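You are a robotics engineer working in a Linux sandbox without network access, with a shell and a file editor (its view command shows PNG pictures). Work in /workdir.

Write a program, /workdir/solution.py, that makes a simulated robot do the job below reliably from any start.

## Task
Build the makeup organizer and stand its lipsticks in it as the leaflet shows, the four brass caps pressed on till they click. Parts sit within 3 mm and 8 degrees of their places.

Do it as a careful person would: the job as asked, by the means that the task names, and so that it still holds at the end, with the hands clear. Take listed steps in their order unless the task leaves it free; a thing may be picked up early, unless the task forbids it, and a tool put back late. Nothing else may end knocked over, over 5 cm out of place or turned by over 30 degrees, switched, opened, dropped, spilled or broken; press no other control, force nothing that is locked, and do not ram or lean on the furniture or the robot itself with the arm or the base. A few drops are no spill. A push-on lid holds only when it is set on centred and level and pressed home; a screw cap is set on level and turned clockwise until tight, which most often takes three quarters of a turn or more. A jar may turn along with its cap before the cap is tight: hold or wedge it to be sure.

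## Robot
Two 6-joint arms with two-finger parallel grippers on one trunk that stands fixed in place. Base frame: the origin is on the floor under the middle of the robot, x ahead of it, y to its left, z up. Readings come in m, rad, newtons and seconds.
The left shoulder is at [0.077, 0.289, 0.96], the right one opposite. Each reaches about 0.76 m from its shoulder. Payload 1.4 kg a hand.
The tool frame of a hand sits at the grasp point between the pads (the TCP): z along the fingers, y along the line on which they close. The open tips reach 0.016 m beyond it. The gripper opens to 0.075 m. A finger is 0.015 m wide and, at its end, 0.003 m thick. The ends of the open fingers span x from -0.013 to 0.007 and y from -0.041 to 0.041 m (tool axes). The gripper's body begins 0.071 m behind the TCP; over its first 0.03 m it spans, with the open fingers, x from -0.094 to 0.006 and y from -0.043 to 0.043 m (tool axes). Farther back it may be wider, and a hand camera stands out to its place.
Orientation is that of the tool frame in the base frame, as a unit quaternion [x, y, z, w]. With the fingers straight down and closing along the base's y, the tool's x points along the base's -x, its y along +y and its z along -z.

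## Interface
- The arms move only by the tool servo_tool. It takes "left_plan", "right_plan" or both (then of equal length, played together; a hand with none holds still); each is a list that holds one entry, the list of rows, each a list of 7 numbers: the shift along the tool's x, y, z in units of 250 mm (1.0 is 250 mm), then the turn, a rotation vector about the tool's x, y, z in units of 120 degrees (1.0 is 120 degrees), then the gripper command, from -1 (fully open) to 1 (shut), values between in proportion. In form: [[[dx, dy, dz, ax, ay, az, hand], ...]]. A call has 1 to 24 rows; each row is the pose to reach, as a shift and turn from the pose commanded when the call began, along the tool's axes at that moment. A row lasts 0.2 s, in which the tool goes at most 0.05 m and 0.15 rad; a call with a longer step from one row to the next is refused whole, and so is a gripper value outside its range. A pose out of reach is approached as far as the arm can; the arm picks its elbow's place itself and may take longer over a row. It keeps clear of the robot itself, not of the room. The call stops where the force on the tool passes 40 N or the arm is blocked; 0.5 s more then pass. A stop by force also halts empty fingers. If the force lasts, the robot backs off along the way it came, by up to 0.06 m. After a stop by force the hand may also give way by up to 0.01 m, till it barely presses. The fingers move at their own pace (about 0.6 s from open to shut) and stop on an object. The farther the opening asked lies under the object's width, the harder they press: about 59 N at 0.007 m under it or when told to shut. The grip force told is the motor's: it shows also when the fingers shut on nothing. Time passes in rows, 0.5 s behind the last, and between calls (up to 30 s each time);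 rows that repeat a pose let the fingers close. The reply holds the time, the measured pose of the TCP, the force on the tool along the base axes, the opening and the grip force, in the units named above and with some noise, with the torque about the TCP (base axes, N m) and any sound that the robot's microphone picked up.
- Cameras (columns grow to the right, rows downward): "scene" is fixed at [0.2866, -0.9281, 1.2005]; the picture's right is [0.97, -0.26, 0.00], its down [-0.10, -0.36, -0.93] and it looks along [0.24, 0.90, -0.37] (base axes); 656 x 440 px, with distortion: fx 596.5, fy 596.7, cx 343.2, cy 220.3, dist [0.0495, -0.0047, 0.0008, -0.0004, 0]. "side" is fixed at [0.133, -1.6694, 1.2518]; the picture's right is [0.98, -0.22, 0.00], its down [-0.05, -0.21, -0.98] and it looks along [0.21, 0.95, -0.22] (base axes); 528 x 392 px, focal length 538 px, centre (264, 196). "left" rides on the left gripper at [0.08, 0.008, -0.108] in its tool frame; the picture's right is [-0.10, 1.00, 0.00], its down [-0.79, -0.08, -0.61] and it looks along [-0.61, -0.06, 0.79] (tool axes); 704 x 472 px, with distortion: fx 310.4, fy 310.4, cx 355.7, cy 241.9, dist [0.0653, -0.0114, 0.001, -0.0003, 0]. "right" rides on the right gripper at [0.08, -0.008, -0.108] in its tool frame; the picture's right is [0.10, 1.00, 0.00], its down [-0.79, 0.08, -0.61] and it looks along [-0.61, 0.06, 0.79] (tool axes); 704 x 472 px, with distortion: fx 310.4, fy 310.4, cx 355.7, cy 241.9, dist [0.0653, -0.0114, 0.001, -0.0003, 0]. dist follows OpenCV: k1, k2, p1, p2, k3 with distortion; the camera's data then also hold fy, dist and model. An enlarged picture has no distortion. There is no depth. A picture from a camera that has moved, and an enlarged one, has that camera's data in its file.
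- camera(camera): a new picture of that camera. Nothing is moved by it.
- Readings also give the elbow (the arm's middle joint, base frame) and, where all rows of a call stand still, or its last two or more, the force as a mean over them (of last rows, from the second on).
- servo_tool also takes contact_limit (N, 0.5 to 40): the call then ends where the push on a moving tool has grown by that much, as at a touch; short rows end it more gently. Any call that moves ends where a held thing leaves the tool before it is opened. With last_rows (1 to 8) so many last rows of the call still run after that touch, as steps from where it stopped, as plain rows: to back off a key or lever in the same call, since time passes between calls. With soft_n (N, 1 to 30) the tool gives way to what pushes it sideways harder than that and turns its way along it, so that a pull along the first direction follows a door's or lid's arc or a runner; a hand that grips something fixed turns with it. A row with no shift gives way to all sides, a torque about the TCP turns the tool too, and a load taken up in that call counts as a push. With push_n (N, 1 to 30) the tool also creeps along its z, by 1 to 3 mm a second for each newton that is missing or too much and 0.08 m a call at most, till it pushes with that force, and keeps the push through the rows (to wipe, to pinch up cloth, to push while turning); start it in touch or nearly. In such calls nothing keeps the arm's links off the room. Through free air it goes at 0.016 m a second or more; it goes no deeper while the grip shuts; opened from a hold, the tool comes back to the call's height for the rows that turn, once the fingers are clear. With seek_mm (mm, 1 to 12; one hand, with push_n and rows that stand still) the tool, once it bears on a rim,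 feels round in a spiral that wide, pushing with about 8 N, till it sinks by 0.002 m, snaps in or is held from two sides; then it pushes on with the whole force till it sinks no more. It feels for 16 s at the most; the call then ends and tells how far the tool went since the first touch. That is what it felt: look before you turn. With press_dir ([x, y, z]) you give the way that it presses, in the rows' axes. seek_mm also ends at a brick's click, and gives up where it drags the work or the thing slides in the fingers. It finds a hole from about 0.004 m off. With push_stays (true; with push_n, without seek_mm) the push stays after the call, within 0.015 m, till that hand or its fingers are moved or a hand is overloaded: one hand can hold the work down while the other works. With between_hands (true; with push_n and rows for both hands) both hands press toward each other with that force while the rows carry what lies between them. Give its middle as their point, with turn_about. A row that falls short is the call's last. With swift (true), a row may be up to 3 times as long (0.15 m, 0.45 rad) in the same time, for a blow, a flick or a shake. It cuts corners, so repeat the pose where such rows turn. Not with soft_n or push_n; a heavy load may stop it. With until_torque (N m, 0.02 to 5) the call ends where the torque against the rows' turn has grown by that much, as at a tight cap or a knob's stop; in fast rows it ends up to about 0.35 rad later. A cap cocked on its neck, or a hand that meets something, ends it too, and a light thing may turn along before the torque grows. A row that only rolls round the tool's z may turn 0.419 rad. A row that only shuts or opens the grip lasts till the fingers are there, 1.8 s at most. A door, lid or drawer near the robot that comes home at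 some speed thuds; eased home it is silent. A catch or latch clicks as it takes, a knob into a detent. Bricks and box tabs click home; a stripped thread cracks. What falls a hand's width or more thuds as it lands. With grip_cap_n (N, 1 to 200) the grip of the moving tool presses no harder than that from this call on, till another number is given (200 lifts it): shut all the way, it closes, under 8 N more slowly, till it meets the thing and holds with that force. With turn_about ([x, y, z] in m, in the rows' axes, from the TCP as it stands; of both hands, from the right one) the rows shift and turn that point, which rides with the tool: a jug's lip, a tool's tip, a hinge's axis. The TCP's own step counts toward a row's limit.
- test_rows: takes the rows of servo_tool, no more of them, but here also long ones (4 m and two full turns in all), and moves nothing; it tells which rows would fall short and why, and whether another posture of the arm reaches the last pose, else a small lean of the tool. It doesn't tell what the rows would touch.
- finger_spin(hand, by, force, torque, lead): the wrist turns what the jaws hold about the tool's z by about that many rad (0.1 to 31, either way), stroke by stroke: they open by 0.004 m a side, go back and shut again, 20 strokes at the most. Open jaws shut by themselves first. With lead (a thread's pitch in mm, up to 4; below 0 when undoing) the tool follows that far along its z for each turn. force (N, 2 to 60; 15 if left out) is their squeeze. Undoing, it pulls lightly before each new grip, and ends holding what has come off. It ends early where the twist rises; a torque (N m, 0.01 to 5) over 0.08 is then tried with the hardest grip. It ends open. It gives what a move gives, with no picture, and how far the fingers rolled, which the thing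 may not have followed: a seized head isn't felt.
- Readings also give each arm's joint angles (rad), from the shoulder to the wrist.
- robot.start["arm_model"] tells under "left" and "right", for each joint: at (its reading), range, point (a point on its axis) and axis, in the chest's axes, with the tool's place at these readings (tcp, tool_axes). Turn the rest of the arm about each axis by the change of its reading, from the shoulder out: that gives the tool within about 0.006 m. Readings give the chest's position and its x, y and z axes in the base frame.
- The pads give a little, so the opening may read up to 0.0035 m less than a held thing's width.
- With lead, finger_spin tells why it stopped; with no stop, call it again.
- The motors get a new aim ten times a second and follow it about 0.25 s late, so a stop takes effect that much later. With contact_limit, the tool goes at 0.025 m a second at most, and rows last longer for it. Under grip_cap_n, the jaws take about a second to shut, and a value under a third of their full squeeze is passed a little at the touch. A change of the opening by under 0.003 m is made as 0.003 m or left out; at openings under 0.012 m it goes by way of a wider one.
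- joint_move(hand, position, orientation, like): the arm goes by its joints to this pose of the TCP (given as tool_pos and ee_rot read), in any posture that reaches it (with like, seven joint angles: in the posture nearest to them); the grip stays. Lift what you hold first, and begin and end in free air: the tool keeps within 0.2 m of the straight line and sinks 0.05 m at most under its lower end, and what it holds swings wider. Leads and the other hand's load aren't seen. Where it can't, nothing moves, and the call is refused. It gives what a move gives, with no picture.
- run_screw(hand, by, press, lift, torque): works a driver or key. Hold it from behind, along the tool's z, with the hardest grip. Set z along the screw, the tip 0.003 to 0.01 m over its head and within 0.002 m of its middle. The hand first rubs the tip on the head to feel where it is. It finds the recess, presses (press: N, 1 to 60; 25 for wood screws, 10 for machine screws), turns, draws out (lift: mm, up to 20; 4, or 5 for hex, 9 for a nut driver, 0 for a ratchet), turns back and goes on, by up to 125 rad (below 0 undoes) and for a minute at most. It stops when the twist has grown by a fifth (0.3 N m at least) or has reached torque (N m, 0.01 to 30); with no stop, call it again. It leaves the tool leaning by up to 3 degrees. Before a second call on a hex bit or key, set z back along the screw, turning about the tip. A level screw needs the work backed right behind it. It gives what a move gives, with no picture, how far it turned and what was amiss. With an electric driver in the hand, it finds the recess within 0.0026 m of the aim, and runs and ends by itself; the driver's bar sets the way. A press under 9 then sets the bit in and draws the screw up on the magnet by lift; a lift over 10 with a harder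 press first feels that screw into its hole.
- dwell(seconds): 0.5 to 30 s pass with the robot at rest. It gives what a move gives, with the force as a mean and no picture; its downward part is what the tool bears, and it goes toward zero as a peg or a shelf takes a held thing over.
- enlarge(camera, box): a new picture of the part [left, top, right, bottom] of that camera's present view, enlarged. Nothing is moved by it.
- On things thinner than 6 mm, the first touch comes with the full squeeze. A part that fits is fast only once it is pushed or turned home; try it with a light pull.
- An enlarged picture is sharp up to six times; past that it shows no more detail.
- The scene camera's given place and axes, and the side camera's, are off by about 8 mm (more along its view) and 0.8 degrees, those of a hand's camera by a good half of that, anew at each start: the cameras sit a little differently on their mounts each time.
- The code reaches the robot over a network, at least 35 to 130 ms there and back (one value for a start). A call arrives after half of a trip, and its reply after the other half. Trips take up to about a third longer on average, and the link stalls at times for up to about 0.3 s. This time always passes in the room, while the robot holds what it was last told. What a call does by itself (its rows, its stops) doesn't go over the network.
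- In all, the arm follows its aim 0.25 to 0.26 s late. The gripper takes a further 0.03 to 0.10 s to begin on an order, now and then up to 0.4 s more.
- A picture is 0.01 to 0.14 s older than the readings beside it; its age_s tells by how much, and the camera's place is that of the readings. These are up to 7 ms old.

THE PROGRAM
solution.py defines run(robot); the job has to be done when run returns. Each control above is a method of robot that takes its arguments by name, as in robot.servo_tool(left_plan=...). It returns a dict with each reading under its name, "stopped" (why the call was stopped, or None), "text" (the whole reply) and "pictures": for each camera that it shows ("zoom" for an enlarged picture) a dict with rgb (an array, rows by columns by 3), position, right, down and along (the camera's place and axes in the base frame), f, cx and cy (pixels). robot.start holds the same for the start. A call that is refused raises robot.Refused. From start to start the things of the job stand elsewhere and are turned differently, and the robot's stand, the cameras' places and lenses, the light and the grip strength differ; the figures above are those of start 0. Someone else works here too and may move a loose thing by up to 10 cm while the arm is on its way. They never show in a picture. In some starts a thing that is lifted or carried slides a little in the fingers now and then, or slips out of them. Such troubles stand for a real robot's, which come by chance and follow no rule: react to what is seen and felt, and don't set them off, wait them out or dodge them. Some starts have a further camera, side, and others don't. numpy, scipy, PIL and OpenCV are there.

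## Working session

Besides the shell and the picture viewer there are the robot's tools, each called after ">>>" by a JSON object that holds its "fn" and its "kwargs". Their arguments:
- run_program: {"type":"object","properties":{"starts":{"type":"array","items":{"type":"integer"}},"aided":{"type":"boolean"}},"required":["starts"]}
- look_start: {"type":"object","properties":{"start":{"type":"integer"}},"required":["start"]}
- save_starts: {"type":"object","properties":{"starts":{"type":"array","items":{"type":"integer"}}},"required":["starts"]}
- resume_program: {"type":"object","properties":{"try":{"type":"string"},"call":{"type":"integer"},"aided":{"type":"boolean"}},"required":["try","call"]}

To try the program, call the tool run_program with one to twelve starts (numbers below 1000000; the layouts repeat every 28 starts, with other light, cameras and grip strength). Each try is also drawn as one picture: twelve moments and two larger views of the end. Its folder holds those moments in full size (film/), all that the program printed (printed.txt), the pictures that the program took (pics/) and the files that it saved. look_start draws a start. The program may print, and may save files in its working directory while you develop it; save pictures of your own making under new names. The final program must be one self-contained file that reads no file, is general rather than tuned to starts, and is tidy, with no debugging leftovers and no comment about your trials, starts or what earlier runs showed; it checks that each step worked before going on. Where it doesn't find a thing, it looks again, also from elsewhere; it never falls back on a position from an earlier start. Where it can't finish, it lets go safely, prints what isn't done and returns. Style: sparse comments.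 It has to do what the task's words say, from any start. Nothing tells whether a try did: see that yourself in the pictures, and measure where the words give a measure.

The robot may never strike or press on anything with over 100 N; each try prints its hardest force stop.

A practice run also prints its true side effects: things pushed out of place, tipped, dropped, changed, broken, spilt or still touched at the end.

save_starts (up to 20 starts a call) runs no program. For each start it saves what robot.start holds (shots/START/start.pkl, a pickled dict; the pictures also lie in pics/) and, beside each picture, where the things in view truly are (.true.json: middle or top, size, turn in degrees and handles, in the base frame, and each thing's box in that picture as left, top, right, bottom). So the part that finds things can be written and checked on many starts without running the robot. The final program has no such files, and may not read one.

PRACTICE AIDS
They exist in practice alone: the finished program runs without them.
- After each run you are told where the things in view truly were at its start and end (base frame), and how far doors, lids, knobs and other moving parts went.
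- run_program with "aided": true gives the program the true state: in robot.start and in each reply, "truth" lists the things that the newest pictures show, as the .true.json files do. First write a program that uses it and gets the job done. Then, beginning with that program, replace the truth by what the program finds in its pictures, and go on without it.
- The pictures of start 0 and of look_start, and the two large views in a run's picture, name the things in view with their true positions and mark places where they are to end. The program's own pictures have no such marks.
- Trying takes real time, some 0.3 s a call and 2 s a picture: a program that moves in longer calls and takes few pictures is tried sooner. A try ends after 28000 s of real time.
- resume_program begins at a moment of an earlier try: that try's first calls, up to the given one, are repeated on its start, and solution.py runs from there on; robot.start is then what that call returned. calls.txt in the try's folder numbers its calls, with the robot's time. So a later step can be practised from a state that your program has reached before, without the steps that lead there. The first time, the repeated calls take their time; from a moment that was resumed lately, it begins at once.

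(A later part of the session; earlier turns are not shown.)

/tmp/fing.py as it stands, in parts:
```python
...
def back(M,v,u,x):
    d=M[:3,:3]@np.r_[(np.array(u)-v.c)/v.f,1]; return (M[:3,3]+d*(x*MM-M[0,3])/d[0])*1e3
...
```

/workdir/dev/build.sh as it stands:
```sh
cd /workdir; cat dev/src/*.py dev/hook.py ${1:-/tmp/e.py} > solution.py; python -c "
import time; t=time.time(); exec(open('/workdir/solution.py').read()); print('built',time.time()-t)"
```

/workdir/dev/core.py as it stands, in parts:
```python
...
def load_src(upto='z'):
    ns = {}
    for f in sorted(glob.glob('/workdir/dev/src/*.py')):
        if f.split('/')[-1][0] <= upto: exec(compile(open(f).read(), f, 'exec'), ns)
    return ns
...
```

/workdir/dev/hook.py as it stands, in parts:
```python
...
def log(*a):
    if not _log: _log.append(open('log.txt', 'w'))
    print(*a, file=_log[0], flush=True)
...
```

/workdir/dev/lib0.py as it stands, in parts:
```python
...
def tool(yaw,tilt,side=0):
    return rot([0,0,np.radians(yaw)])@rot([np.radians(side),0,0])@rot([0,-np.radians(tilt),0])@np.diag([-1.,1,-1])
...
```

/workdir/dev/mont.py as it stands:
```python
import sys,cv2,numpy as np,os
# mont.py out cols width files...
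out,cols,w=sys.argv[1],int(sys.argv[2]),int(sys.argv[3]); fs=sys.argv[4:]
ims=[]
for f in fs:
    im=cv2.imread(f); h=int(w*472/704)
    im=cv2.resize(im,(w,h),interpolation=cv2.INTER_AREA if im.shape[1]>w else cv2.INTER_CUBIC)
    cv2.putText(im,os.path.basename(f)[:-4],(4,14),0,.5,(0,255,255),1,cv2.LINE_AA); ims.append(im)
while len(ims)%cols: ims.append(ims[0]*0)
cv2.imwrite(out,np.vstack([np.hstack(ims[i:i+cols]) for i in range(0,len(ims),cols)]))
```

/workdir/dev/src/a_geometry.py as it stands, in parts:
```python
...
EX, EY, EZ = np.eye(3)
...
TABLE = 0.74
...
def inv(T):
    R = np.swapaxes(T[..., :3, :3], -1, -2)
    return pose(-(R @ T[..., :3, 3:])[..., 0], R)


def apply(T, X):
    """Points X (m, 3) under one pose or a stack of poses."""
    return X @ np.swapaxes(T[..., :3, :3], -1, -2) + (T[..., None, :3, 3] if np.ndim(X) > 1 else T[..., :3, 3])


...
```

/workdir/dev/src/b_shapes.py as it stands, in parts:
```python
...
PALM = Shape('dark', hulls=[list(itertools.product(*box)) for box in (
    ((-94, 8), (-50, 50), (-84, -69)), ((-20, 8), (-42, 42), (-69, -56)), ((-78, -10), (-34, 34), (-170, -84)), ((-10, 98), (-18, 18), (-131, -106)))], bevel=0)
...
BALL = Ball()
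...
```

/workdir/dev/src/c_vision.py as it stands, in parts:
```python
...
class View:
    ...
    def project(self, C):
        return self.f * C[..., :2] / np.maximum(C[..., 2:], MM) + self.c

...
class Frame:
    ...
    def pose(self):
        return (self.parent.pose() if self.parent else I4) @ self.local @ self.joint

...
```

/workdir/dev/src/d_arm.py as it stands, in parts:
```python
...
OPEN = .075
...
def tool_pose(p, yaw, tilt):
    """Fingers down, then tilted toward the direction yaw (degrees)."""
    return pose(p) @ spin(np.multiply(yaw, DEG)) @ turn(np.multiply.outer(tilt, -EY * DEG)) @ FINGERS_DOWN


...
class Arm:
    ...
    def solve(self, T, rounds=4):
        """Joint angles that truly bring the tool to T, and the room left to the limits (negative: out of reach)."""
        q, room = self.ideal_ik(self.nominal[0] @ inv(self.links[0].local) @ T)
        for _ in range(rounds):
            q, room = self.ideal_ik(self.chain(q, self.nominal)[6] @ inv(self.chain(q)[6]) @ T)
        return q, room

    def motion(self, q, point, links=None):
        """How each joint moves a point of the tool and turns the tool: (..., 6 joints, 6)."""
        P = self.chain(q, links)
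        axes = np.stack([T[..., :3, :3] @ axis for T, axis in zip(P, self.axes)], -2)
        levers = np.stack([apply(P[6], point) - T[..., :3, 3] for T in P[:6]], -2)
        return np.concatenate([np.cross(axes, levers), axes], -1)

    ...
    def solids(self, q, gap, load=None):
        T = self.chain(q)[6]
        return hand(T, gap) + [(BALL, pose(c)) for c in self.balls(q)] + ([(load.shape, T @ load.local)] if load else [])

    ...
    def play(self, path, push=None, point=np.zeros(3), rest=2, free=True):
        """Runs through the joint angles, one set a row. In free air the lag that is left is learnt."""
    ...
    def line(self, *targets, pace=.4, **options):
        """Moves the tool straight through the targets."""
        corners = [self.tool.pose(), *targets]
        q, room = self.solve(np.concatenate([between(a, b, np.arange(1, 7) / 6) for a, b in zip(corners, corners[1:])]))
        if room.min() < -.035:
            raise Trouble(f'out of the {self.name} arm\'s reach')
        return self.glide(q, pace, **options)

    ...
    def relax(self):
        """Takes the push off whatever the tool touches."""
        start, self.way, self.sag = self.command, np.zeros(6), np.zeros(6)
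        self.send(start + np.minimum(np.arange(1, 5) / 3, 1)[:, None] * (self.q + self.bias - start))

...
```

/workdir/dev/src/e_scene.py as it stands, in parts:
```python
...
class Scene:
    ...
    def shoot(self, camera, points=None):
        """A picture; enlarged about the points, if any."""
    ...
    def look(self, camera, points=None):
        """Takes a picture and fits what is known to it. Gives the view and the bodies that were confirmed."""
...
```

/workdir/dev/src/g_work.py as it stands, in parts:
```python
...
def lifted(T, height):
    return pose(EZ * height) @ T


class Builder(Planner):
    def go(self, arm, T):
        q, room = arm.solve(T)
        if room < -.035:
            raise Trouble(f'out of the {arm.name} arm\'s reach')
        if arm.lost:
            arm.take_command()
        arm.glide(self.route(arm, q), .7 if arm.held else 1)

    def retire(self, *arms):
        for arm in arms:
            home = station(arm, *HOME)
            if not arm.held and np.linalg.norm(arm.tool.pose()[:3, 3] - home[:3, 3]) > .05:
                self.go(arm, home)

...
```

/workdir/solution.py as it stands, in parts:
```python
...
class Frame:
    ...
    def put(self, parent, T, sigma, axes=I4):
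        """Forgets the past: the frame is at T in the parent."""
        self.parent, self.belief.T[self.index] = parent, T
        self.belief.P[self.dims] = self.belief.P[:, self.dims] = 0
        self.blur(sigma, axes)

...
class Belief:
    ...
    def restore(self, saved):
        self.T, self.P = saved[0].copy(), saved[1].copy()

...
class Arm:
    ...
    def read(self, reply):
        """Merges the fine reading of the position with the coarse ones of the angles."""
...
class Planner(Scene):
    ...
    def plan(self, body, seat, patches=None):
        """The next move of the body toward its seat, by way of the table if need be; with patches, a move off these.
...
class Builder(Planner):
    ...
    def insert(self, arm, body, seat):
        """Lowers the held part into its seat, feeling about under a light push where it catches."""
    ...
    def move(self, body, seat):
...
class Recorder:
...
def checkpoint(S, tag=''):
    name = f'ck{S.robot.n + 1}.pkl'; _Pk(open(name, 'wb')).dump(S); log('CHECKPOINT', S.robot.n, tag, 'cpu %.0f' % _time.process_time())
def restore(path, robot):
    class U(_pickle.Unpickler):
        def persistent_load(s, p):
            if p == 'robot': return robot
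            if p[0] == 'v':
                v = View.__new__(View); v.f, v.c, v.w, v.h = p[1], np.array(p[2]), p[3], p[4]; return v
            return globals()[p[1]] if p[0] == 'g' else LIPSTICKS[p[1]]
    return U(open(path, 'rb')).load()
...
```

>>> {"fn": "run_program", "kwargs": {"starts": [0,2], "aided": true}}

```text
start 0: the program ran to its end; ended at 39 s after 21 calls; force stops 0; side effects: none; picture: runs/010_start0/film.png
truly, at the start (base frame, m): organizer base middle [0.602, -0.023, 0.78], turned -78.0 degrees; bamboo wall panel middle [0.464, -0.219, 0.773], turned -83.0 degrees; bamboo wall panel middle [0.469, -0.264, 0.773], turned -83.0 degrees; bamboo wall panel middle [0.475, -0.309, 0.773], turned -83.0 degrees; organizer deck middle [0.642, 0.331, 0.755], turned -94.0 degrees; small pink drawer middle [0.47, 0.469, 0.763], turned -10.0 degrees; small pink drawer middle [0.457, 0.236, 0.763], turned 124.0 degrees; long divider middle [0.641, -0.252, 0.762], turned -3.0 degrees; short divider middle [0.48, -0.348, 0.762], turned -83.0 degrees; short divider middle [0.485, -0.388, 0.762], turned -83.0 degrees; framed mirror panel middle [0.681, -0.254, 0.8], turned -93.0 degrees; green brush cup middle [0.612, -0.446, 0.777], turned 54.0 degrees; red lipstick tube middle [0.451, 0.023, 0.778], turned -92.0 degrees; purple lipstick tube middle [0.43, 0.079, 0.778], turned 45.0 degrees; orange lipstick tube middle [0.459, -0.099, 0.778], turned -102.0 degrees; brass rod cap middle [0.411, -0.007, 0.747], turned -62.0 degrees
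truly, at the end (base frame, m): organizer base middle [0.602, -0.023, 0.78], turned -78.0 degrees; bamboo wall panel middle [0.464, -0.219, 0.773], turned -83.0 degrees; bamboo wall panel middle [0.469, -0.264, 0.773], turned -83.0 degrees; bamboo wall panel middle [0.475, -0.309, 0.773], turned -83.0 degrees; organizer deck middle [0.642, 0.331, 0.755], turned -94.0 degrees; small pink drawer middle [0.47, 0.469, 0.763], turned -10.0 degrees; small pink drawer middle [0.457, 0.236, 0.763], turned 124.0 degrees; long divider middle [0.641, -0.252, 0.762], turned -3.0 degrees; short divider middle [0.48, -0.348, 0.762], turned -83.0 degrees; short divider middle [0.485, -0.388, 0.762], turned -83.0 degrees; framed mirror panel middle [0.681, -0.254, 0.8], turned -93.0 degrees; green brush cup middle [0.612, -0.446, 0.777], turned 54.0 degrees; red lipstick tube middle [0.451, 0.023, 0.778], turned -92.0 degrees; purple lipstick tube middle [0.43, 0.079, 0.778], turned 45.0 degrees; orange lipstick tube middle [0.459, -0.099, 0.778], turned -102.0 degrees; brass rod cap middle [0.411, -0.007, 0.747], turned -62.0 degrees
missing [] cpu 15 21

start 2: the program ran to its end; ended at 76 s after 38 calls; force stops 0; side effects: none; picture: runs/010_start2/film.png
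truly, at the start (base frame, m): organizer base middle [0.536, 0.067, 0.78], turned 177.0 degrees; bamboo wall panel middle [0.521, -0.049, 0.773], turned -91.0 degrees; bamboo wall panel middle [0.521, -0.094, 0.773], turned -91.0 degrees; bamboo wall panel middle [0.52, -0.139, 0.773], turned -91.0 degrees; organizer deck middle [0.642, 0.336, 0.755], turned -87.0 degrees; small pink drawer middle [0.531, 0.586, 0.763], turned 87.0 degrees; small pink drawer middle [0.43, 0.408, 0.763], turned -57.0 degrees; long divider middle [0.64, -0.156, 0.762], turned -27.0 degrees; short divider middle [0.52, -0.179, 0.762], turned -91.0 degrees; short divider middle [0.519, -0.219, 0.762], turned -91.0 degrees; framed mirror panel middle [0.676, -0.174, 0.8], turned -117.0 degrees; green brush cup middle [0.508, -0.351, 0.777], turned 83.0 degrees; red lipstick tube middle [0.526, 0.302, 0.778], turned 31.0 degrees; purple lipstick tube middle [0.373, -0.099, 0.778], turned -54.0 degrees; orange lipstick tube middle [0.43, -0.053, 0.778], turned 18.0 degrees; brass rod cap middle [0.529, 0.186, 0.747], turned -133.0 degrees
truly, at the end (base frame, m): organizer base middle [0.536, 0.067, 0.78], turned 177.0 degrees; bamboo wall panel middle [0.521, -0.049, 0.773], turned -91.0 degrees; bamboo wall panel middle [0.521, -0.094, 0.773], turned -91.0 degrees; bamboo wall panel middle [0.52, -0.139, 0.773], turned -91.0 degrees; organizer deck middle [0.642, 0.336, 0.755], turned -87.0 degrees; small pink drawer middle [0.531, 0.586, 0.763], turned 87.0 degrees; small pink drawer middle [0.43, 0.408, 0.763], turned -57.0 degrees; long divider middle [0.64, -0.156, 0.762], turned -27.0 degrees; short divider middle [0.52, -0.179, 0.762], turned -91.0 degrees; short divider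 middle [0.519, -0.219, 0.762], turned -91.0 degrees; framed mirror panel middle [0.676, -0.174, 0.8], turned -117.0 degrees; green brush cup middle [0.508, -0.351, 0.777], turned 83.0 degrees; red lipstick tube middle [0.526, 0.302, 0.778], turned 31.0 degrees; purple lipstick tube middle [0.373, -0.099, 0.778], turned -54.0 degrees; orange lipstick tube middle [0.43, -0.053, 0.778], turned 18.0 degrees; brass rod cap middle [0.529, 0.186, 0.747], turned -133.0 degrees
missing [] cpu 17 38
```

```bash
cd /workdir; tail -3 runs/010_start0/calls.txt; ls runs/010_start0; grep -v "guess\|sense" runs/010_start2/log.txt | cut -c1-200 | tail -32
cat > /tmp/e.py <<'E'
def run(robot):
    robot=Recorder(robot); S=restore('/workdir/runs/010_start0/ck22.pkl',robot); robot.n=21
    try:
        for b in S.walls+[S.deck]:
            S.move(b,S.seats[b]); checkpoint(S,b.name)
    except Trouble as t: print('TROUBLE',t)
E
sh dev/build.sh
cat > /tmp/p.py <<'E'
import sys,time; sys.path.insert(0,'/workdir/dev')
exec(open('/workdir/solution.py').read()); log=print
S=restore('/workdir/runs/010_start0/ck22.pkl',None)
for b in S.walls+[S.deck]+S.caps+S.drawers+[S.cup]+S.lipsticks:
    t=time.time()
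    if b is S.caps[0]:
        for w in S.walls+[S.deck]: w.put(S.base,S.seats[w].T,.1)
    try: S.plan(b,S.seats[b])
    except Trouble as e: print(e)
    print('  %.1f s'%(time.time()-t))
E
python /tmp/p.py
```

```text
19 36.2 s camera
20 39.2 s servo_tool
21 39.3 s camera
calls.txt
ck22.pkl
film
film.png
log.txt
o003.jpg
o005.jpg
o007.jpg
o009.jpg
o013.jpg
o015.jpg
o017.jpg
o019.jpg
o021.jpg
pics
printed.txt
solution.py
tape.pkl
  look right base 0.90/353 deck 0.66/119 drawer 0.65/64 drawer 0.50/6 wall rac 0.72/166 mirror r 0.61/94 wall 0.84/67 wall 0.83/72 wall 0.87/85 short di 0.91/59 long div 0.79/72 mirror 0.57/13 red lip
  picture 12
  fingers 2 [ 2.58 -3.51 11.23  0.14  0.09 -0.11]
  look right base 0.92/487 deck 0.71/393 wall rac 0.70/186 mirror r 0.72/141 wall 0.86/113 wall 0.90/89 wall 0.85/76 short di 0.99/40 short di 0.88/24 long div 0.86/97 mirror 0.89/143 cap 0.87/31 cap 
  picture 15
  look right wall rac 0.82/24 mirror r 0.64/90 long div 0.96/31 mirror 0.86/80 cup 0.86/72
  picture 17
  look right base 0.90/37 wall rac 0.66/164 mirror r 0.75/101 wall 0.99/3 wall 0.92/50 wall 0.92/97 short di 0.89/51 short di 0.93/48 long div 0.86/75 mirror 0.65/124 cup 0.77/112 cap 0.88/28 cap 0.92
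  picture 19
  look scene base 0.66/360 deck 0.69/297 drawer 0.67/113 drawer 0.60/114 wall rac 0.47/156 mirror r 0.57/89 wall 0.83/49 wall 0.82/55 wall 0.81/57 short di 0.78/26 short di 0.77/34 long div 0.52/41 mi
   refit wall rack
   missed cup 1
  picture 21
missing [('cup', True)]
  look left base 0.96/169 deck 0.95/286 cap 0.74/33
  picture 23
    out of the left arm's reach
  look right mirror r 0.71/58 long div 0.92/59 mirror 0.85/141 cap 0.87/21
  picture 26
  look right base 0.90/303 deck 0.73/423 drawer 0.68/103 drawer 0.77/143 mirror 0.96/87 red lips 0.80/80 cap 0.79/27 cap 0.92/10
  picture 28
missing [('cup', True)]
  look left deck 0.93/261 drawer 0.56/166
  picture 31
  look left base 0.95/568 deck 0.82/362 drawer 0.86/266 drawer 0.68/172 wall rac 0.91/46 mirror r 0.73/59 wall 0.87/69 wall 0.87/16 long div 0.76/81 mirror 0.75/68 red lips 0.78/70 cap 0.87/24 cap 0.8
  picture 33
  picture 36
  look right base 0.84/303 deck 0.84/27 wall rac 0.70/188 mirror r 0.75/108 wall 0.87/109 wall 0.92/104 wall 0.91/111 short di 0.95/51 short di 0.96/47 long div 0.89/79 mirror 0.71/57 cup 0.74/132 pur
  picture 38
missing []
missing []
CHECKPOINT 38 survey cpu 17
built 1.0522010326385498
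plan wall right row 8 turns (np.int64(0), np.int64(0)) tilt 42 cost 0.4 0.5 1.0 seat []
  0.1 s
plan wall right row 9 turns (np.int64(0), np.int64(0)) tilt 48 cost 0.6 0.6 1.1 seat []
  0.2 s
plan wall right row 48 turns (np.int64(0), np.int64(0)) tilt 48 cost 1.0 1.1 2.1 seat []
  0.2 s
plan deck left row 8 turns (np.int64(0), np.int64(0)) tilt 54 cost 0.4 0.9 1.4 seat []
  0.1 s
plan cap right row 9 turns (np.int64(23), np.int64(6)) tilt 48 cost 0.6 1.7 2.3 seat []
  1.3 s
plan cap left row 9 turns (np.int64(21), np.int64(4)) tilt 48 cost 0.6 0.7 1.3 seat []
  0.5 s
plan cap right row 7 turns (np.int64(0), np.int64(6)) tilt 35 cost 0.5 0.7 1.1 seat []
  0.6 s
plan cap right row 8 turns (np.int64(23), np.int64(8)) tilt 42 cost 0.6 1.1 1.7 seat []
  0.7 s
plan drawer left row 69 turns (np.int64(0), np.int64(0)) tilt 20 cost 0.3 0.3 6.5 park [0.5  0.25] 30 []
  1.1 s
plan drawer left row 82 turns (np.int64(0), np.int64(0)) tilt 28 cost 0.4 5.4 5.8 seat ['red lipstick', 'cap']
  1.0 s
plan cup right row 9 turns (np.int64(23), np.int64(7)) tilt 48 cost 0.4 0.5 0.9 seat []
  0.2 s
plan red lipstick left row 8 turns (np.int64(1), np.int64(3)) tilt 42 cost 0.3 0.4 0.7 seat []
  0.4 s
plan purple lipstick left row 9 turns (np.int64(2), np.int64(3)) tilt 48 cost 0.4 0.4 0.8 seat []
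  0.2 s
plan orange lipstick left row 9 turns (np.int64(21), np.int64(3)) tilt 48 cost 0.3 0.5 0.9 seat []
  0.3 s
```

>>> {"fn": "resume_program", "kwargs": {"try": "010_start0", "call": 21, "aided": true}}

```text
start 0: the program ran to its end; ended at 223 s after 112 calls; force stops 0; side effects: none; picture: runs/011_start0/film.png
truly, at the start (base frame, m): organizer base middle [0.602, -0.023, 0.78], turned -78.0 degrees; bamboo wall panel middle [0.464, -0.219, 0.773], turned -83.0 degrees; bamboo wall panel middle [0.469, -0.264, 0.773], turned -83.0 degrees; bamboo wall panel middle [0.475, -0.309, 0.773], turned -83.0 degrees; organizer deck middle [0.642, 0.331, 0.755], turned -94.0 degrees; small pink drawer middle [0.47, 0.469, 0.763], turned -10.0 degrees; small pink drawer middle [0.457, 0.236, 0.763], turned 124.0 degrees; long divider middle [0.641, -0.252, 0.762], turned -3.0 degrees; short divider middle [0.48, -0.348, 0.762], turned -83.0 degrees; short divider middle [0.485, -0.388, 0.762], turned -83.0 degrees; framed mirror panel middle [0.681, -0.254, 0.8], turned -93.0 degrees; green brush cup middle [0.612, -0.446, 0.777], turned 54.0 degrees; red lipstick tube middle [0.451, 0.023, 0.778], turned -92.0 degrees; purple lipstick tube middle [0.43, 0.079, 0.778], turned 45.0 degrees; orange lipstick tube middle [0.459, -0.099, 0.778], turned -102.0 degrees; brass rod cap middle [0.411, -0.007, 0.747], turned -62.0 degrees
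truly, at the end (base frame, m): organizer base middle [0.602, -0.023, 0.78], turned -78.0 degrees; bamboo wall panel middle [0.622, -0.121, 0.776], turned -78.0 degrees; bamboo wall panel middle [0.602, -0.022, 0.776], turned -78.0 degrees; bamboo wall panel middle [0.581, 0.075, 0.776], turned -79.0 degrees; organizer deck middle [0.601, -0.022, 0.819], turned -78.0 degrees; small pink drawer middle [0.47, 0.469, 0.763], turned -10.0 degrees; small pink drawer middle [0.457, 0.236, 0.763], turned 124.0 degrees; long divider middle [0.641, -0.252, 0.762], turned -3.0 degrees; short divider middle [0.48, -0.348, 0.762], turned -83.0 degrees; short divider middle [0.485, -0.387, 0.762], turned -83.0 degrees; framed mirror panel middle [0.681, -0.254, 0.8], turned -93.0 degrees; green brush cup middle [0.612, -0.446, 0.777], turned 54.0 degrees; red lipstick tube middle [0.451, 0.023, 0.778], turned -92.0 degrees; purple lipstick tube middle [0.43, 0.079, 0.778], turned 45.0 degrees; orange lipstick tube middle [0.459, -0.099, 0.778], turned -102.0 degrees; brass rod cap middle [0.411, -0.007, 0.747], turned -62.0 degrees
```

```bash
cd /workdir; cat runs/011_start0/printed.txt; grep -v "guess\|sense\|  look" runs/011_start0/log.txt | cut -c1-160 | awk '/picture/{printf "[%s]",$2; next}{print}'
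```

```text
plan wall right row 8 turns (np.int64(0), np.int64(0)) tilt 42 cost 0.4 0.5 1.0 seat []
[23][25]took wall miss 1.0 gap 7.0 49.3
   in hand [ 0.32  0.02 -0.64 -0.02  0.04  0.01]
[30]   in hand [-0.26  0.21  0.02  0.21 -0.31 -0.02]
   refit mirror rack
[32]   watch [ 1.21  1.25 41.45  0.03 -0.31 -0.12] sd [0.09 0.24 0.43 0.34 0.13 0.09]
   refit mirror rack
[37]   watch [-0.34  0.73  8.01 -0.2   0.02  0.05] sd [0.08 0.2  0.34 0.27 0.1  0.08]
[38]   scene [-0.37 -0.15  8.47 -0.23  0.12  0.06] sd [0.07 0.08 0.07 0.07 0.08 0.06]
   insert 0 [ 0.17 -0.75  0.59  0.1   0.1  -0.03]
   refit mirror rack
[47]placed wall [ 0.61 -1.2  -0.84 -0.89 -0.5  -0.43]
CHECKPOINT 47 wall cpu 6
plan wall right row 9 turns (np.int64(0), np.int64(0)) tilt 48 cost 0.6 0.6 1.1 seat []
[49][51]took wall miss 1.2 gap 7.0 44.9
   in hand [ 1.82 -0.01 -0.79  0.01  0.46  0.02]
[57]   in hand [ 1.56 -0.03 -0.31  0.04  0.76  0.22]
[59]   watch [-2.8   1.01 41.02  1.17  0.31 -0.03] sd [0.12 0.24 0.67 0.6  0.16 0.09]
[64]   watch [-0.22 -0.1   8.46 -0.12  0.    0.33] sd [0.09 0.23 0.58 0.51 0.13 0.07]
[65]   scene [-0.29 -0.63  8.03 -1.09 -0.13  0.43] sd [0.08 0.09 0.07 0.07 0.11 0.06]
   insert 0 [-1.25  1.53  4.09  0.48  0.18  0.07]
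   insert 1 [-0.11 -1.31  2.64 -0.03 -0.25  0.13]
   insert 2 [-1.14 -1.12 -1.88 -0.24 -0.16  0.04]
[76]placed wall [-0.54 -0.75 -1.78 -0.18  0.07  0.06]
CHECKPOINT 76 wall cpu 11
plan wall right row 48 turns (np.int64(0), np.int64(0)) tilt 48 cost 1.0 1.1 2.1 seat []
[78][80]took wall miss 1.2 gap 7.0 48.8
   in hand [-0.53 -0.03 -0.19  0.02  0.03 -0.  ]
   missed orange lipstick 1
[86]   in hand [-0.67  0.01 -0.55  0.52  0.11 -0.33]
   refit drawer
[89]   watch [-1.33 -1.83 40.14  0.1   0.29  0.24] sd [0.14 0.38 0.88 0.86 0.18 0.14]
[92]   watch [-0.62  0.75  8.59  0.06  0.14  0.01] sd [0.09 0.59 0.65 0.7  0.14 0.07]
   missed orange lipstick 0
[93]   scene [-0.69  1.    7.98 -0.51  0.08  0.1 ] sd [0.07 0.09 0.07 0.09 0.12 0.06]
   insert 0 [-0.01  0.15  4.69  0.03 -0.14 -0.05]
   insert 1 [ 0.77 -1.33 -0.42 -0.34 -0.28 -0.11]
[103]placed wall [ 0.32 -1.63 -1.72 -0.51 -0.01 -0.07]
CHECKPOINT 103 wall cpu 17
plan deck left row 8 turns (np.int64(0), np.int64(0)) tilt 54 cost 0.4 1.0 1.4 seat []
[107][109]took deck miss 1.2 gap 6.8 59.5
   in hand [-2.14 -0.01  0.46  0.   -0.19 -0.02]
[113]   in hand [-1.35 -0.15  0.55 -0.16  0.55 -0.4 ]
[115]   watch [-1.34  1.4  23.97  0.27  0.02 -0.1 ] sd [0.12 0.51 0.27 0.17 0.09 0.12]
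[120]   watch [ 0.06 -0.38 15.91 -0.16 -0.1   0.2 ] sd [0.09 0.18 0.08 0.07 0.04 0.1 ]
[121]   scene [ 0.26 -0.1  15.97 -0.17  0.08 -0.05] sd [0.07 0.08 0.05 0.04 0.02 0.04]
   insert 0 [-0.71 -0.84  9.37  0.01 -0.07 -0.  ]
   insert 0 [ 0.37  0.52 10.47  0.21 -0.11  0.01]
   insert 1 [-1.26 -1.7   4.04 -0.63  0.22 -0.15]
   insert 0 [-0.39 -1.03  1.07 -0.38  0.22 -0.31]
[133]placed deck [-0.41 -0.72 -1.59  0.08 -0.18  0.04]
CHECKPOINT 133 deck cpu 21
```

```bash
cd /workdir/runs/011_start0; python ../../dev/mont.py /tmp/m.png 3 620 o025.jpg o032.jpg o037.jpg o038.jpg o047.jpg o109.jpg o120.jpg o121.jpg o133.jpg
```

```text
(no output)
```

View /tmp/m.png

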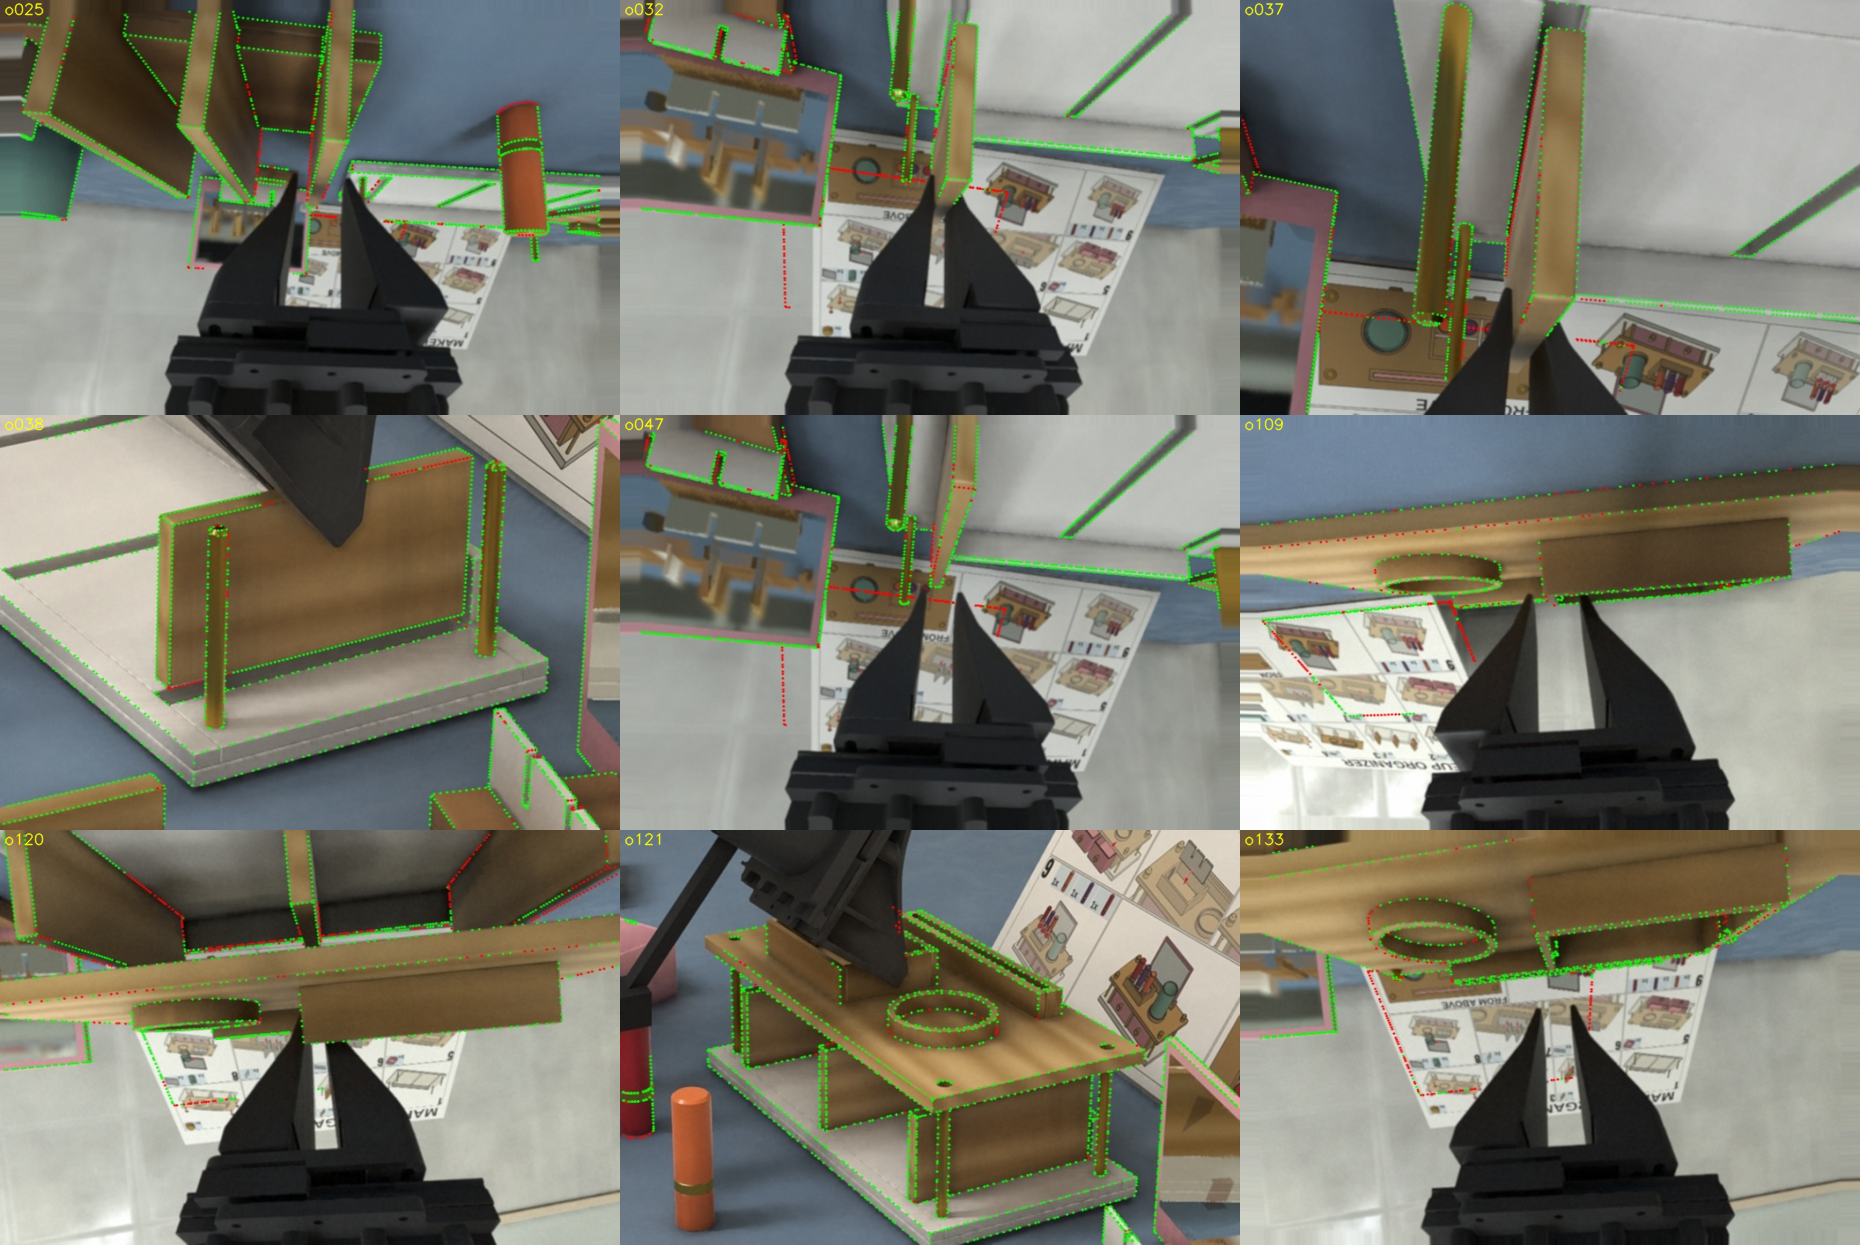

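```bash
cd /workdir/runs/010_start0; grep -n "leaflet" log.txt; python ../../dev/mont.py /tmp/m.png 3 620 o003.jpg o005.jpg o007.jpg o015.jpg o021.jpg ../011_start0/o093.jpg
```

```text
45:   guess leaflet 0.88 [ 0.84 -0.05] -51 False 0.64 101 22
46:   guess leaflet 0.68 [ 0.88 -0.03] -94 False 0.39 98 -1
47:   guess leaflet 0.66 [0.74 0.  ] -115 False 0.36 90 -1
63:   guess leaflet 0.95 [0.78 0.07] -52 False 0.47 170 10
64:   guess leaflet 0.71 [0.9  0.01] -84 True 0.75 164 62
```

View /tmp/m.png

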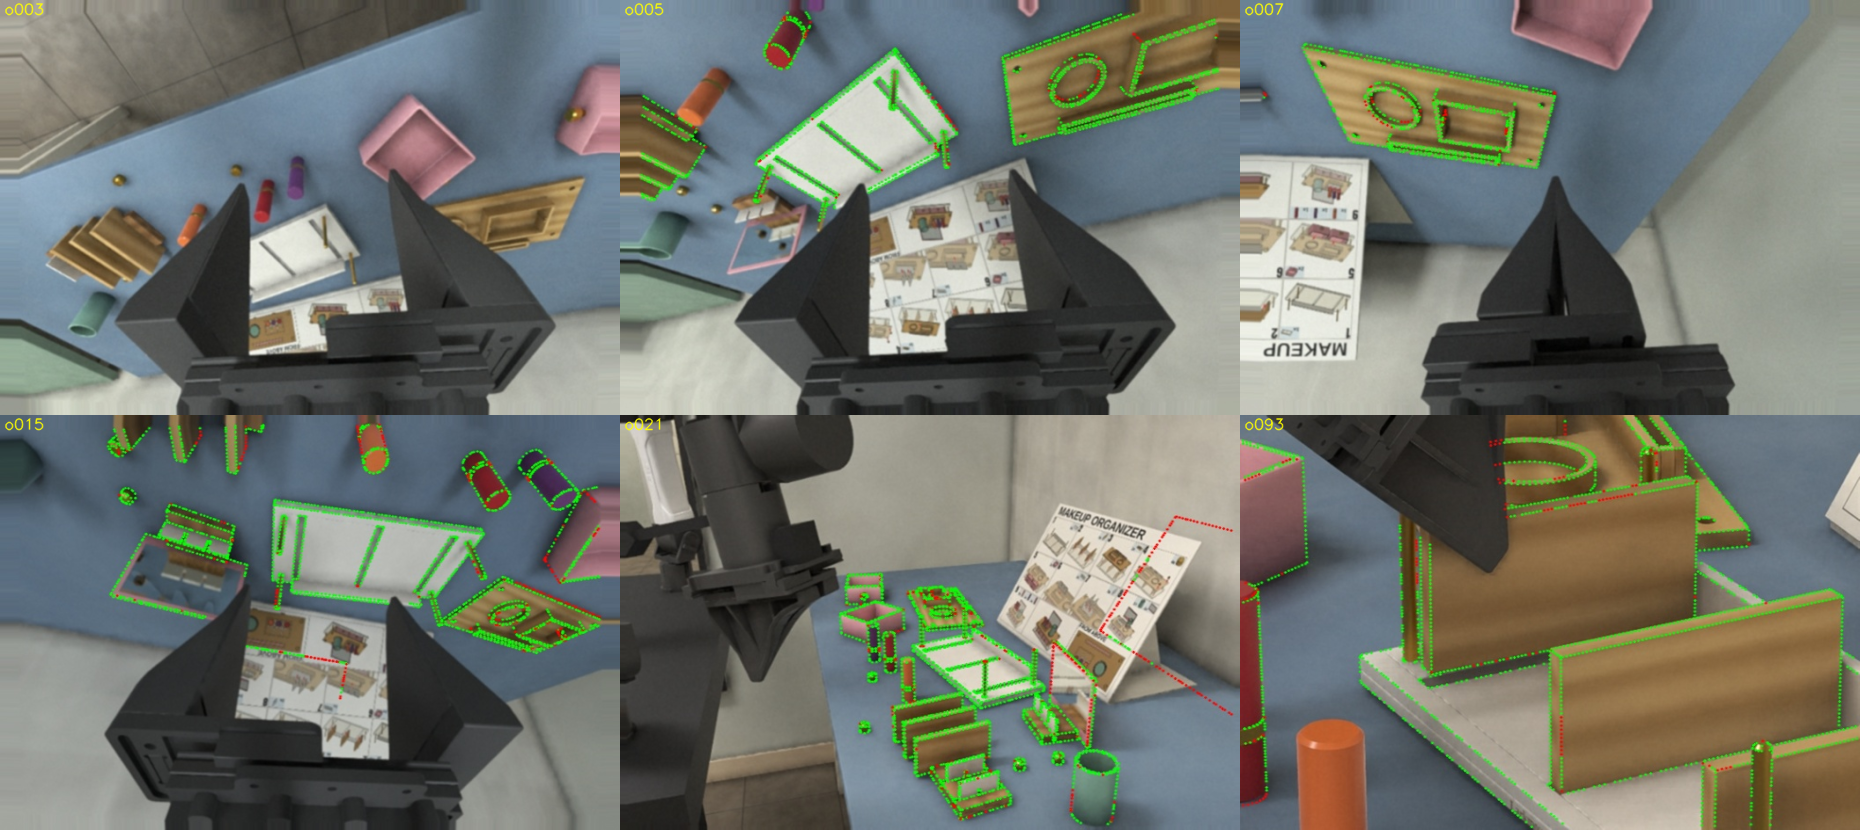

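```bash
cd /workdir; cat > /tmp/e.py <<'E'
def draw_hand(S,view,arm,name):
    im=view.image.astype(np.uint8)[...,::-1].copy(); im=(255*(im/255.)**.55).astype(np.uint8); back=inv(view.camera.pose())
    for shape,T in arm.solids(arm.q,arm.gap):
        for c in shape.solids():
            u=view.project(apply(back@T,c)); cv2.polylines(im,[cv2.convexHull(u.astype(np.int32))],True,(0,255,0) if shape is not BALL else (255,128,0),1,cv2.LINE_AA)
    cv2.imwrite(name,im)
def run(robot):
    robot=Recorder(robot); S=restore('/workdir/runs/011_start0/ck134.pkl',robot); robot.n=133
    S.retire(*S.arms); arm=S.arms[1]; cam=S.fixed[0]
    for k,(yaw,tilt,op) in enumerate([(-10,0,0),(80,0,OPEN),(-10,45,OPEN),(-100,0,0),(80,55,OPEN)]):
        arm.opening=op; T=tool_pose([.46,-.3,.92],yaw,tilt)
        try: S.go(arm,T)
        except Trouble as t: print(k,t); continue
        S.look(arm.camera); S.look(cam)
        view=S.shoot(cam,apply(arm.tool.pose(),np.vstack([PALM.hull,[0,0,.02]]))); draw_hand(S,view,arm,f'h{k}.png')
    # stiffness: press on the table
    arm.opening=0
    for tilt in (10,35):
        T=tool_pose([.38,-.42,TABLE+.02],-20,tilt); S.go(arm,lifted(T,.04)); S.look(arm.camera); arm.line(T,pace=.2)
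        for F in (0,0,3,6,10,15,20):
            if F==0: T=lifted(T,-.002)
            try: r=arm.play([arm.solve(T)[0]]*4,-EZ*F,np.array([0,0,.016]),free=False,rest=3)
            except Trouble as t: print(t); break
            J=arm.motion(arm.q,np.zeros(3))
            log('press',tilt,F,(arm.tool.pose()[:3,3]-T[:3,3])*1e3,'lag',(arm.command-arm.q)*1e3,'F',r['right_mean force'],r['right_moment'],'Jz',J[:,2])
        arm.relax(); arm.line(lifted(T,.05))
E
sh dev/build.sh
```

```text
built 1.159071922302246
```

>>> {"fn": "resume_program", "kwargs": {"try": "011_start0", "call": 133, "aided": true}}

```text
start 0: the program ran to its end; ended at 310 s after 46 calls; force stops 0; side effects: none; picture: runs/012_start0/film.png
truly, at the start (base frame, m): organizer base middle [0.602, -0.023, 0.78], turned -78.0 degrees; bamboo wall panel middle [0.464, -0.219, 0.773], turned -83.0 degrees; bamboo wall panel middle [0.469, -0.264, 0.773], turned -83.0 degrees; bamboo wall panel middle [0.475, -0.309, 0.773], turned -83.0 degrees; organizer deck middle [0.642, 0.331, 0.755], turned -94.0 degrees; small pink drawer middle [0.47, 0.469, 0.763], turned -10.0 degrees; small pink drawer middle [0.457, 0.236, 0.763], turned 124.0 degrees; long divider middle [0.641, -0.252, 0.762], turned -3.0 degrees; short divider middle [0.48, -0.348, 0.762], turned -83.0 degrees; short divider middle [0.485, -0.388, 0.762], turned -83.0 degrees; framed mirror panel middle [0.681, -0.254, 0.8], turned -93.0 degrees; green brush cup middle [0.612, -0.446, 0.777], turned 54.0 degrees; red lipstick tube middle [0.451, 0.023, 0.778], turned -92.0 degrees; purple lipstick tube middle [0.43, 0.079, 0.778], turned 45.0 degrees; orange lipstick tube middle [0.459, -0.099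, 0.778], turned -102.0 degrees; brass rod cap middle [0.411, -0.007, 0.747], turned -62.0 degrees
truly, at the end (base frame, m): organizer base middle [0.602, -0.023, 0.78], turned -78.0 degrees; bamboo wall panel middle [0.622, -0.121, 0.776], turned -78.0 degrees; bamboo wall panel middle [0.602, -0.022, 0.776], turned -78.0 degrees; bamboo wall panel middle [0.581, 0.075, 0.776], turned -79.0 degrees; organizer deck middle [0.601, -0.022, 0.819], turned -78.0 degrees; small pink drawer middle [0.47, 0.469, 0.763], turned -10.0 degrees; small pink drawer middle [0.457, 0.236, 0.763], turned 124.0 degrees; long divider middle [0.641, -0.252, 0.762], turned -3.0 degrees; short divider middle [0.48, -0.348, 0.762], turned -83.0 degrees; short divider middle [0.485, -0.387, 0.762], turned -83.0 degrees; framed mirror panel middle [0.681, -0.254, 0.8], turned -93.0 degrees; green brush cup middle [0.612, -0.446, 0.777], turned 54.0 degrees; red lipstick tube middle [0.451, 0.023, 0.778], turned -92.0 degrees; purple lipstick tube middle [0.43, 0.079, 0.778], turned 45.0 degrees; orange lipstick tube middle [0.459, -0.099, 0.778], turned -102.0 degrees; brass rod cap middle [0.411, -0.007, 0.747], turned -62.0 degrees
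```

```bash
cd /workdir/runs/012_start0; cat printed.txt; grep press log.txt; python ../../dev/mont.py /tmp/m.png 3 620 h*.png
```

```text
press 10 0 [-0.31  0.35  1.57] lag [ -6.03  15.84   8.17 -13.66  10.38   5.72] F [1.3, 0.33, 3.83] [-0.04, 0.05, 0.06] Jz [-0.   -0.34 -0.18  0.   -0.   -0.  ]
press 10 0 [-0.11  0.61  3.49] lag [  5.08  20.74   9.57 -19.81  10.37   5.72] F [1.36, -0.86, 5.44] [0.11, -0.02, 0.03] Jz [-0.   -0.34 -0.18  0.   -0.   -0.  ]
press 10 3 [-0.39  0.28  3.39] lag [ -5.5   33.34  15.98 -19.78  10.31   3.92] F [2.51, 0.25, 8.08] [0.01, -0.07, 0.05] Jz [-0.   -0.34 -0.18  0.   -0.   -0.  ]
press 10 6 [-0.6   1.21  3.25] lag [  4.15  46.05  21.94 -20.61  10.24  -7.32] F [1.55, -1.43, 11.83] [0.09, -0.17, -0.05] Jz [-0.   -0.34 -0.18  0.   -0.   -0.  ]
press 10 10 [-0.89  1.28  3.19] lag [ -7.63  63.85  29.06 -19.37  10.16  -8.06] F [0.69, 0.51, 16.43] [0.01, -0.18, 0.0] Jz [-0.   -0.33 -0.18  0.   -0.   -0.  ]
press 10 15 [-0.71  0.98  3.53] lag [ -6.91  80.66  32.61 -31.57  10.2   -7.94] F [-1.52, 1.61, 19.34] [-0.12, -0.29, 0.0] Jz [-0.   -0.34 -0.18  0.01 -0.   -0.  ]
press 10 20 [-3.26  2.18  2.44] lag [ -6.88 102.92  53.3  -30.22  11.74  -7.81] F [1.33, -0.03, 25.44] [-0.07, -0.4, -0.01] Jz [-0.   -0.33 -0.18  0.01 -0.   -0.  ]
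press 35 0 [-2.76 -0.1   0.15] lag [  6.58  17.94   6.83 -25.04 -10.23   8.47] F [-1.76, 0.27, 5.9] [-0.03, 0.09, 0.01] Jz [-0.   -0.33 -0.22 -0.1  -0.    0.  ]
press 35 0 [-2.68 -0.13  2.07] lag [  6.58  25.56   7.71 -33.52 -10.23   8.43] F [-4.21, 1.26, 9.63] [-0.07, 0.0, 0.02] Jz [-0.   -0.33 -0.22 -0.1  -0.    0.  ]
press 35 3 [-3.04  0.5   1.65] lag [ 5.51 39.33  9.26 10.05 -9.94  6.83] F [-4.07, 0.74, 13.06] [0.0, -0.12, 0.03] Jz [-0.   -0.33 -0.22 -0.1  -0.    0.  ]
press 35 6 [-2.96  0.64  1.84] lag [ 5.24 51.59  5.93 30.8  -9.45  6.21] F [-7.07, 0.83, 14.71] [-0.03, -0.33, 0.08] Jz [-0.   -0.33 -0.22 -0.1  -0.    0.  ]
press 35 10 [-3.68  1.23  1.47] lag [ 5.15 69.41 17.81 68.65 -8.56  2.26] F [-7.07, 2.59, 20.04] [-0.12, -0.39, 0.01] Jz [-0.   -0.33 -0.22 -0.09 -0.    0.  ]
press 35 15 [-4.35  2.26  1.21] lag [  4.46  91.12  32.64 116.09  -4.77  -8.61] F [-5.44, 2.24, 24.42] [-0.1, -0.44, -0.09] Jz [-0.   -0.33 -0.22 -0.09 -0.    0.  ]
press 35 20 [-10.31   5.47  -3.3 ] lag [  1.91 107.2   49.61 174.02  10.01  -9.89] F [-4.16, 1.58, 27.29] [-0.04, -0.66, 0.01] Jz [-0.   -0.32 -0.21 -0.09 -0.    0.  ]
```

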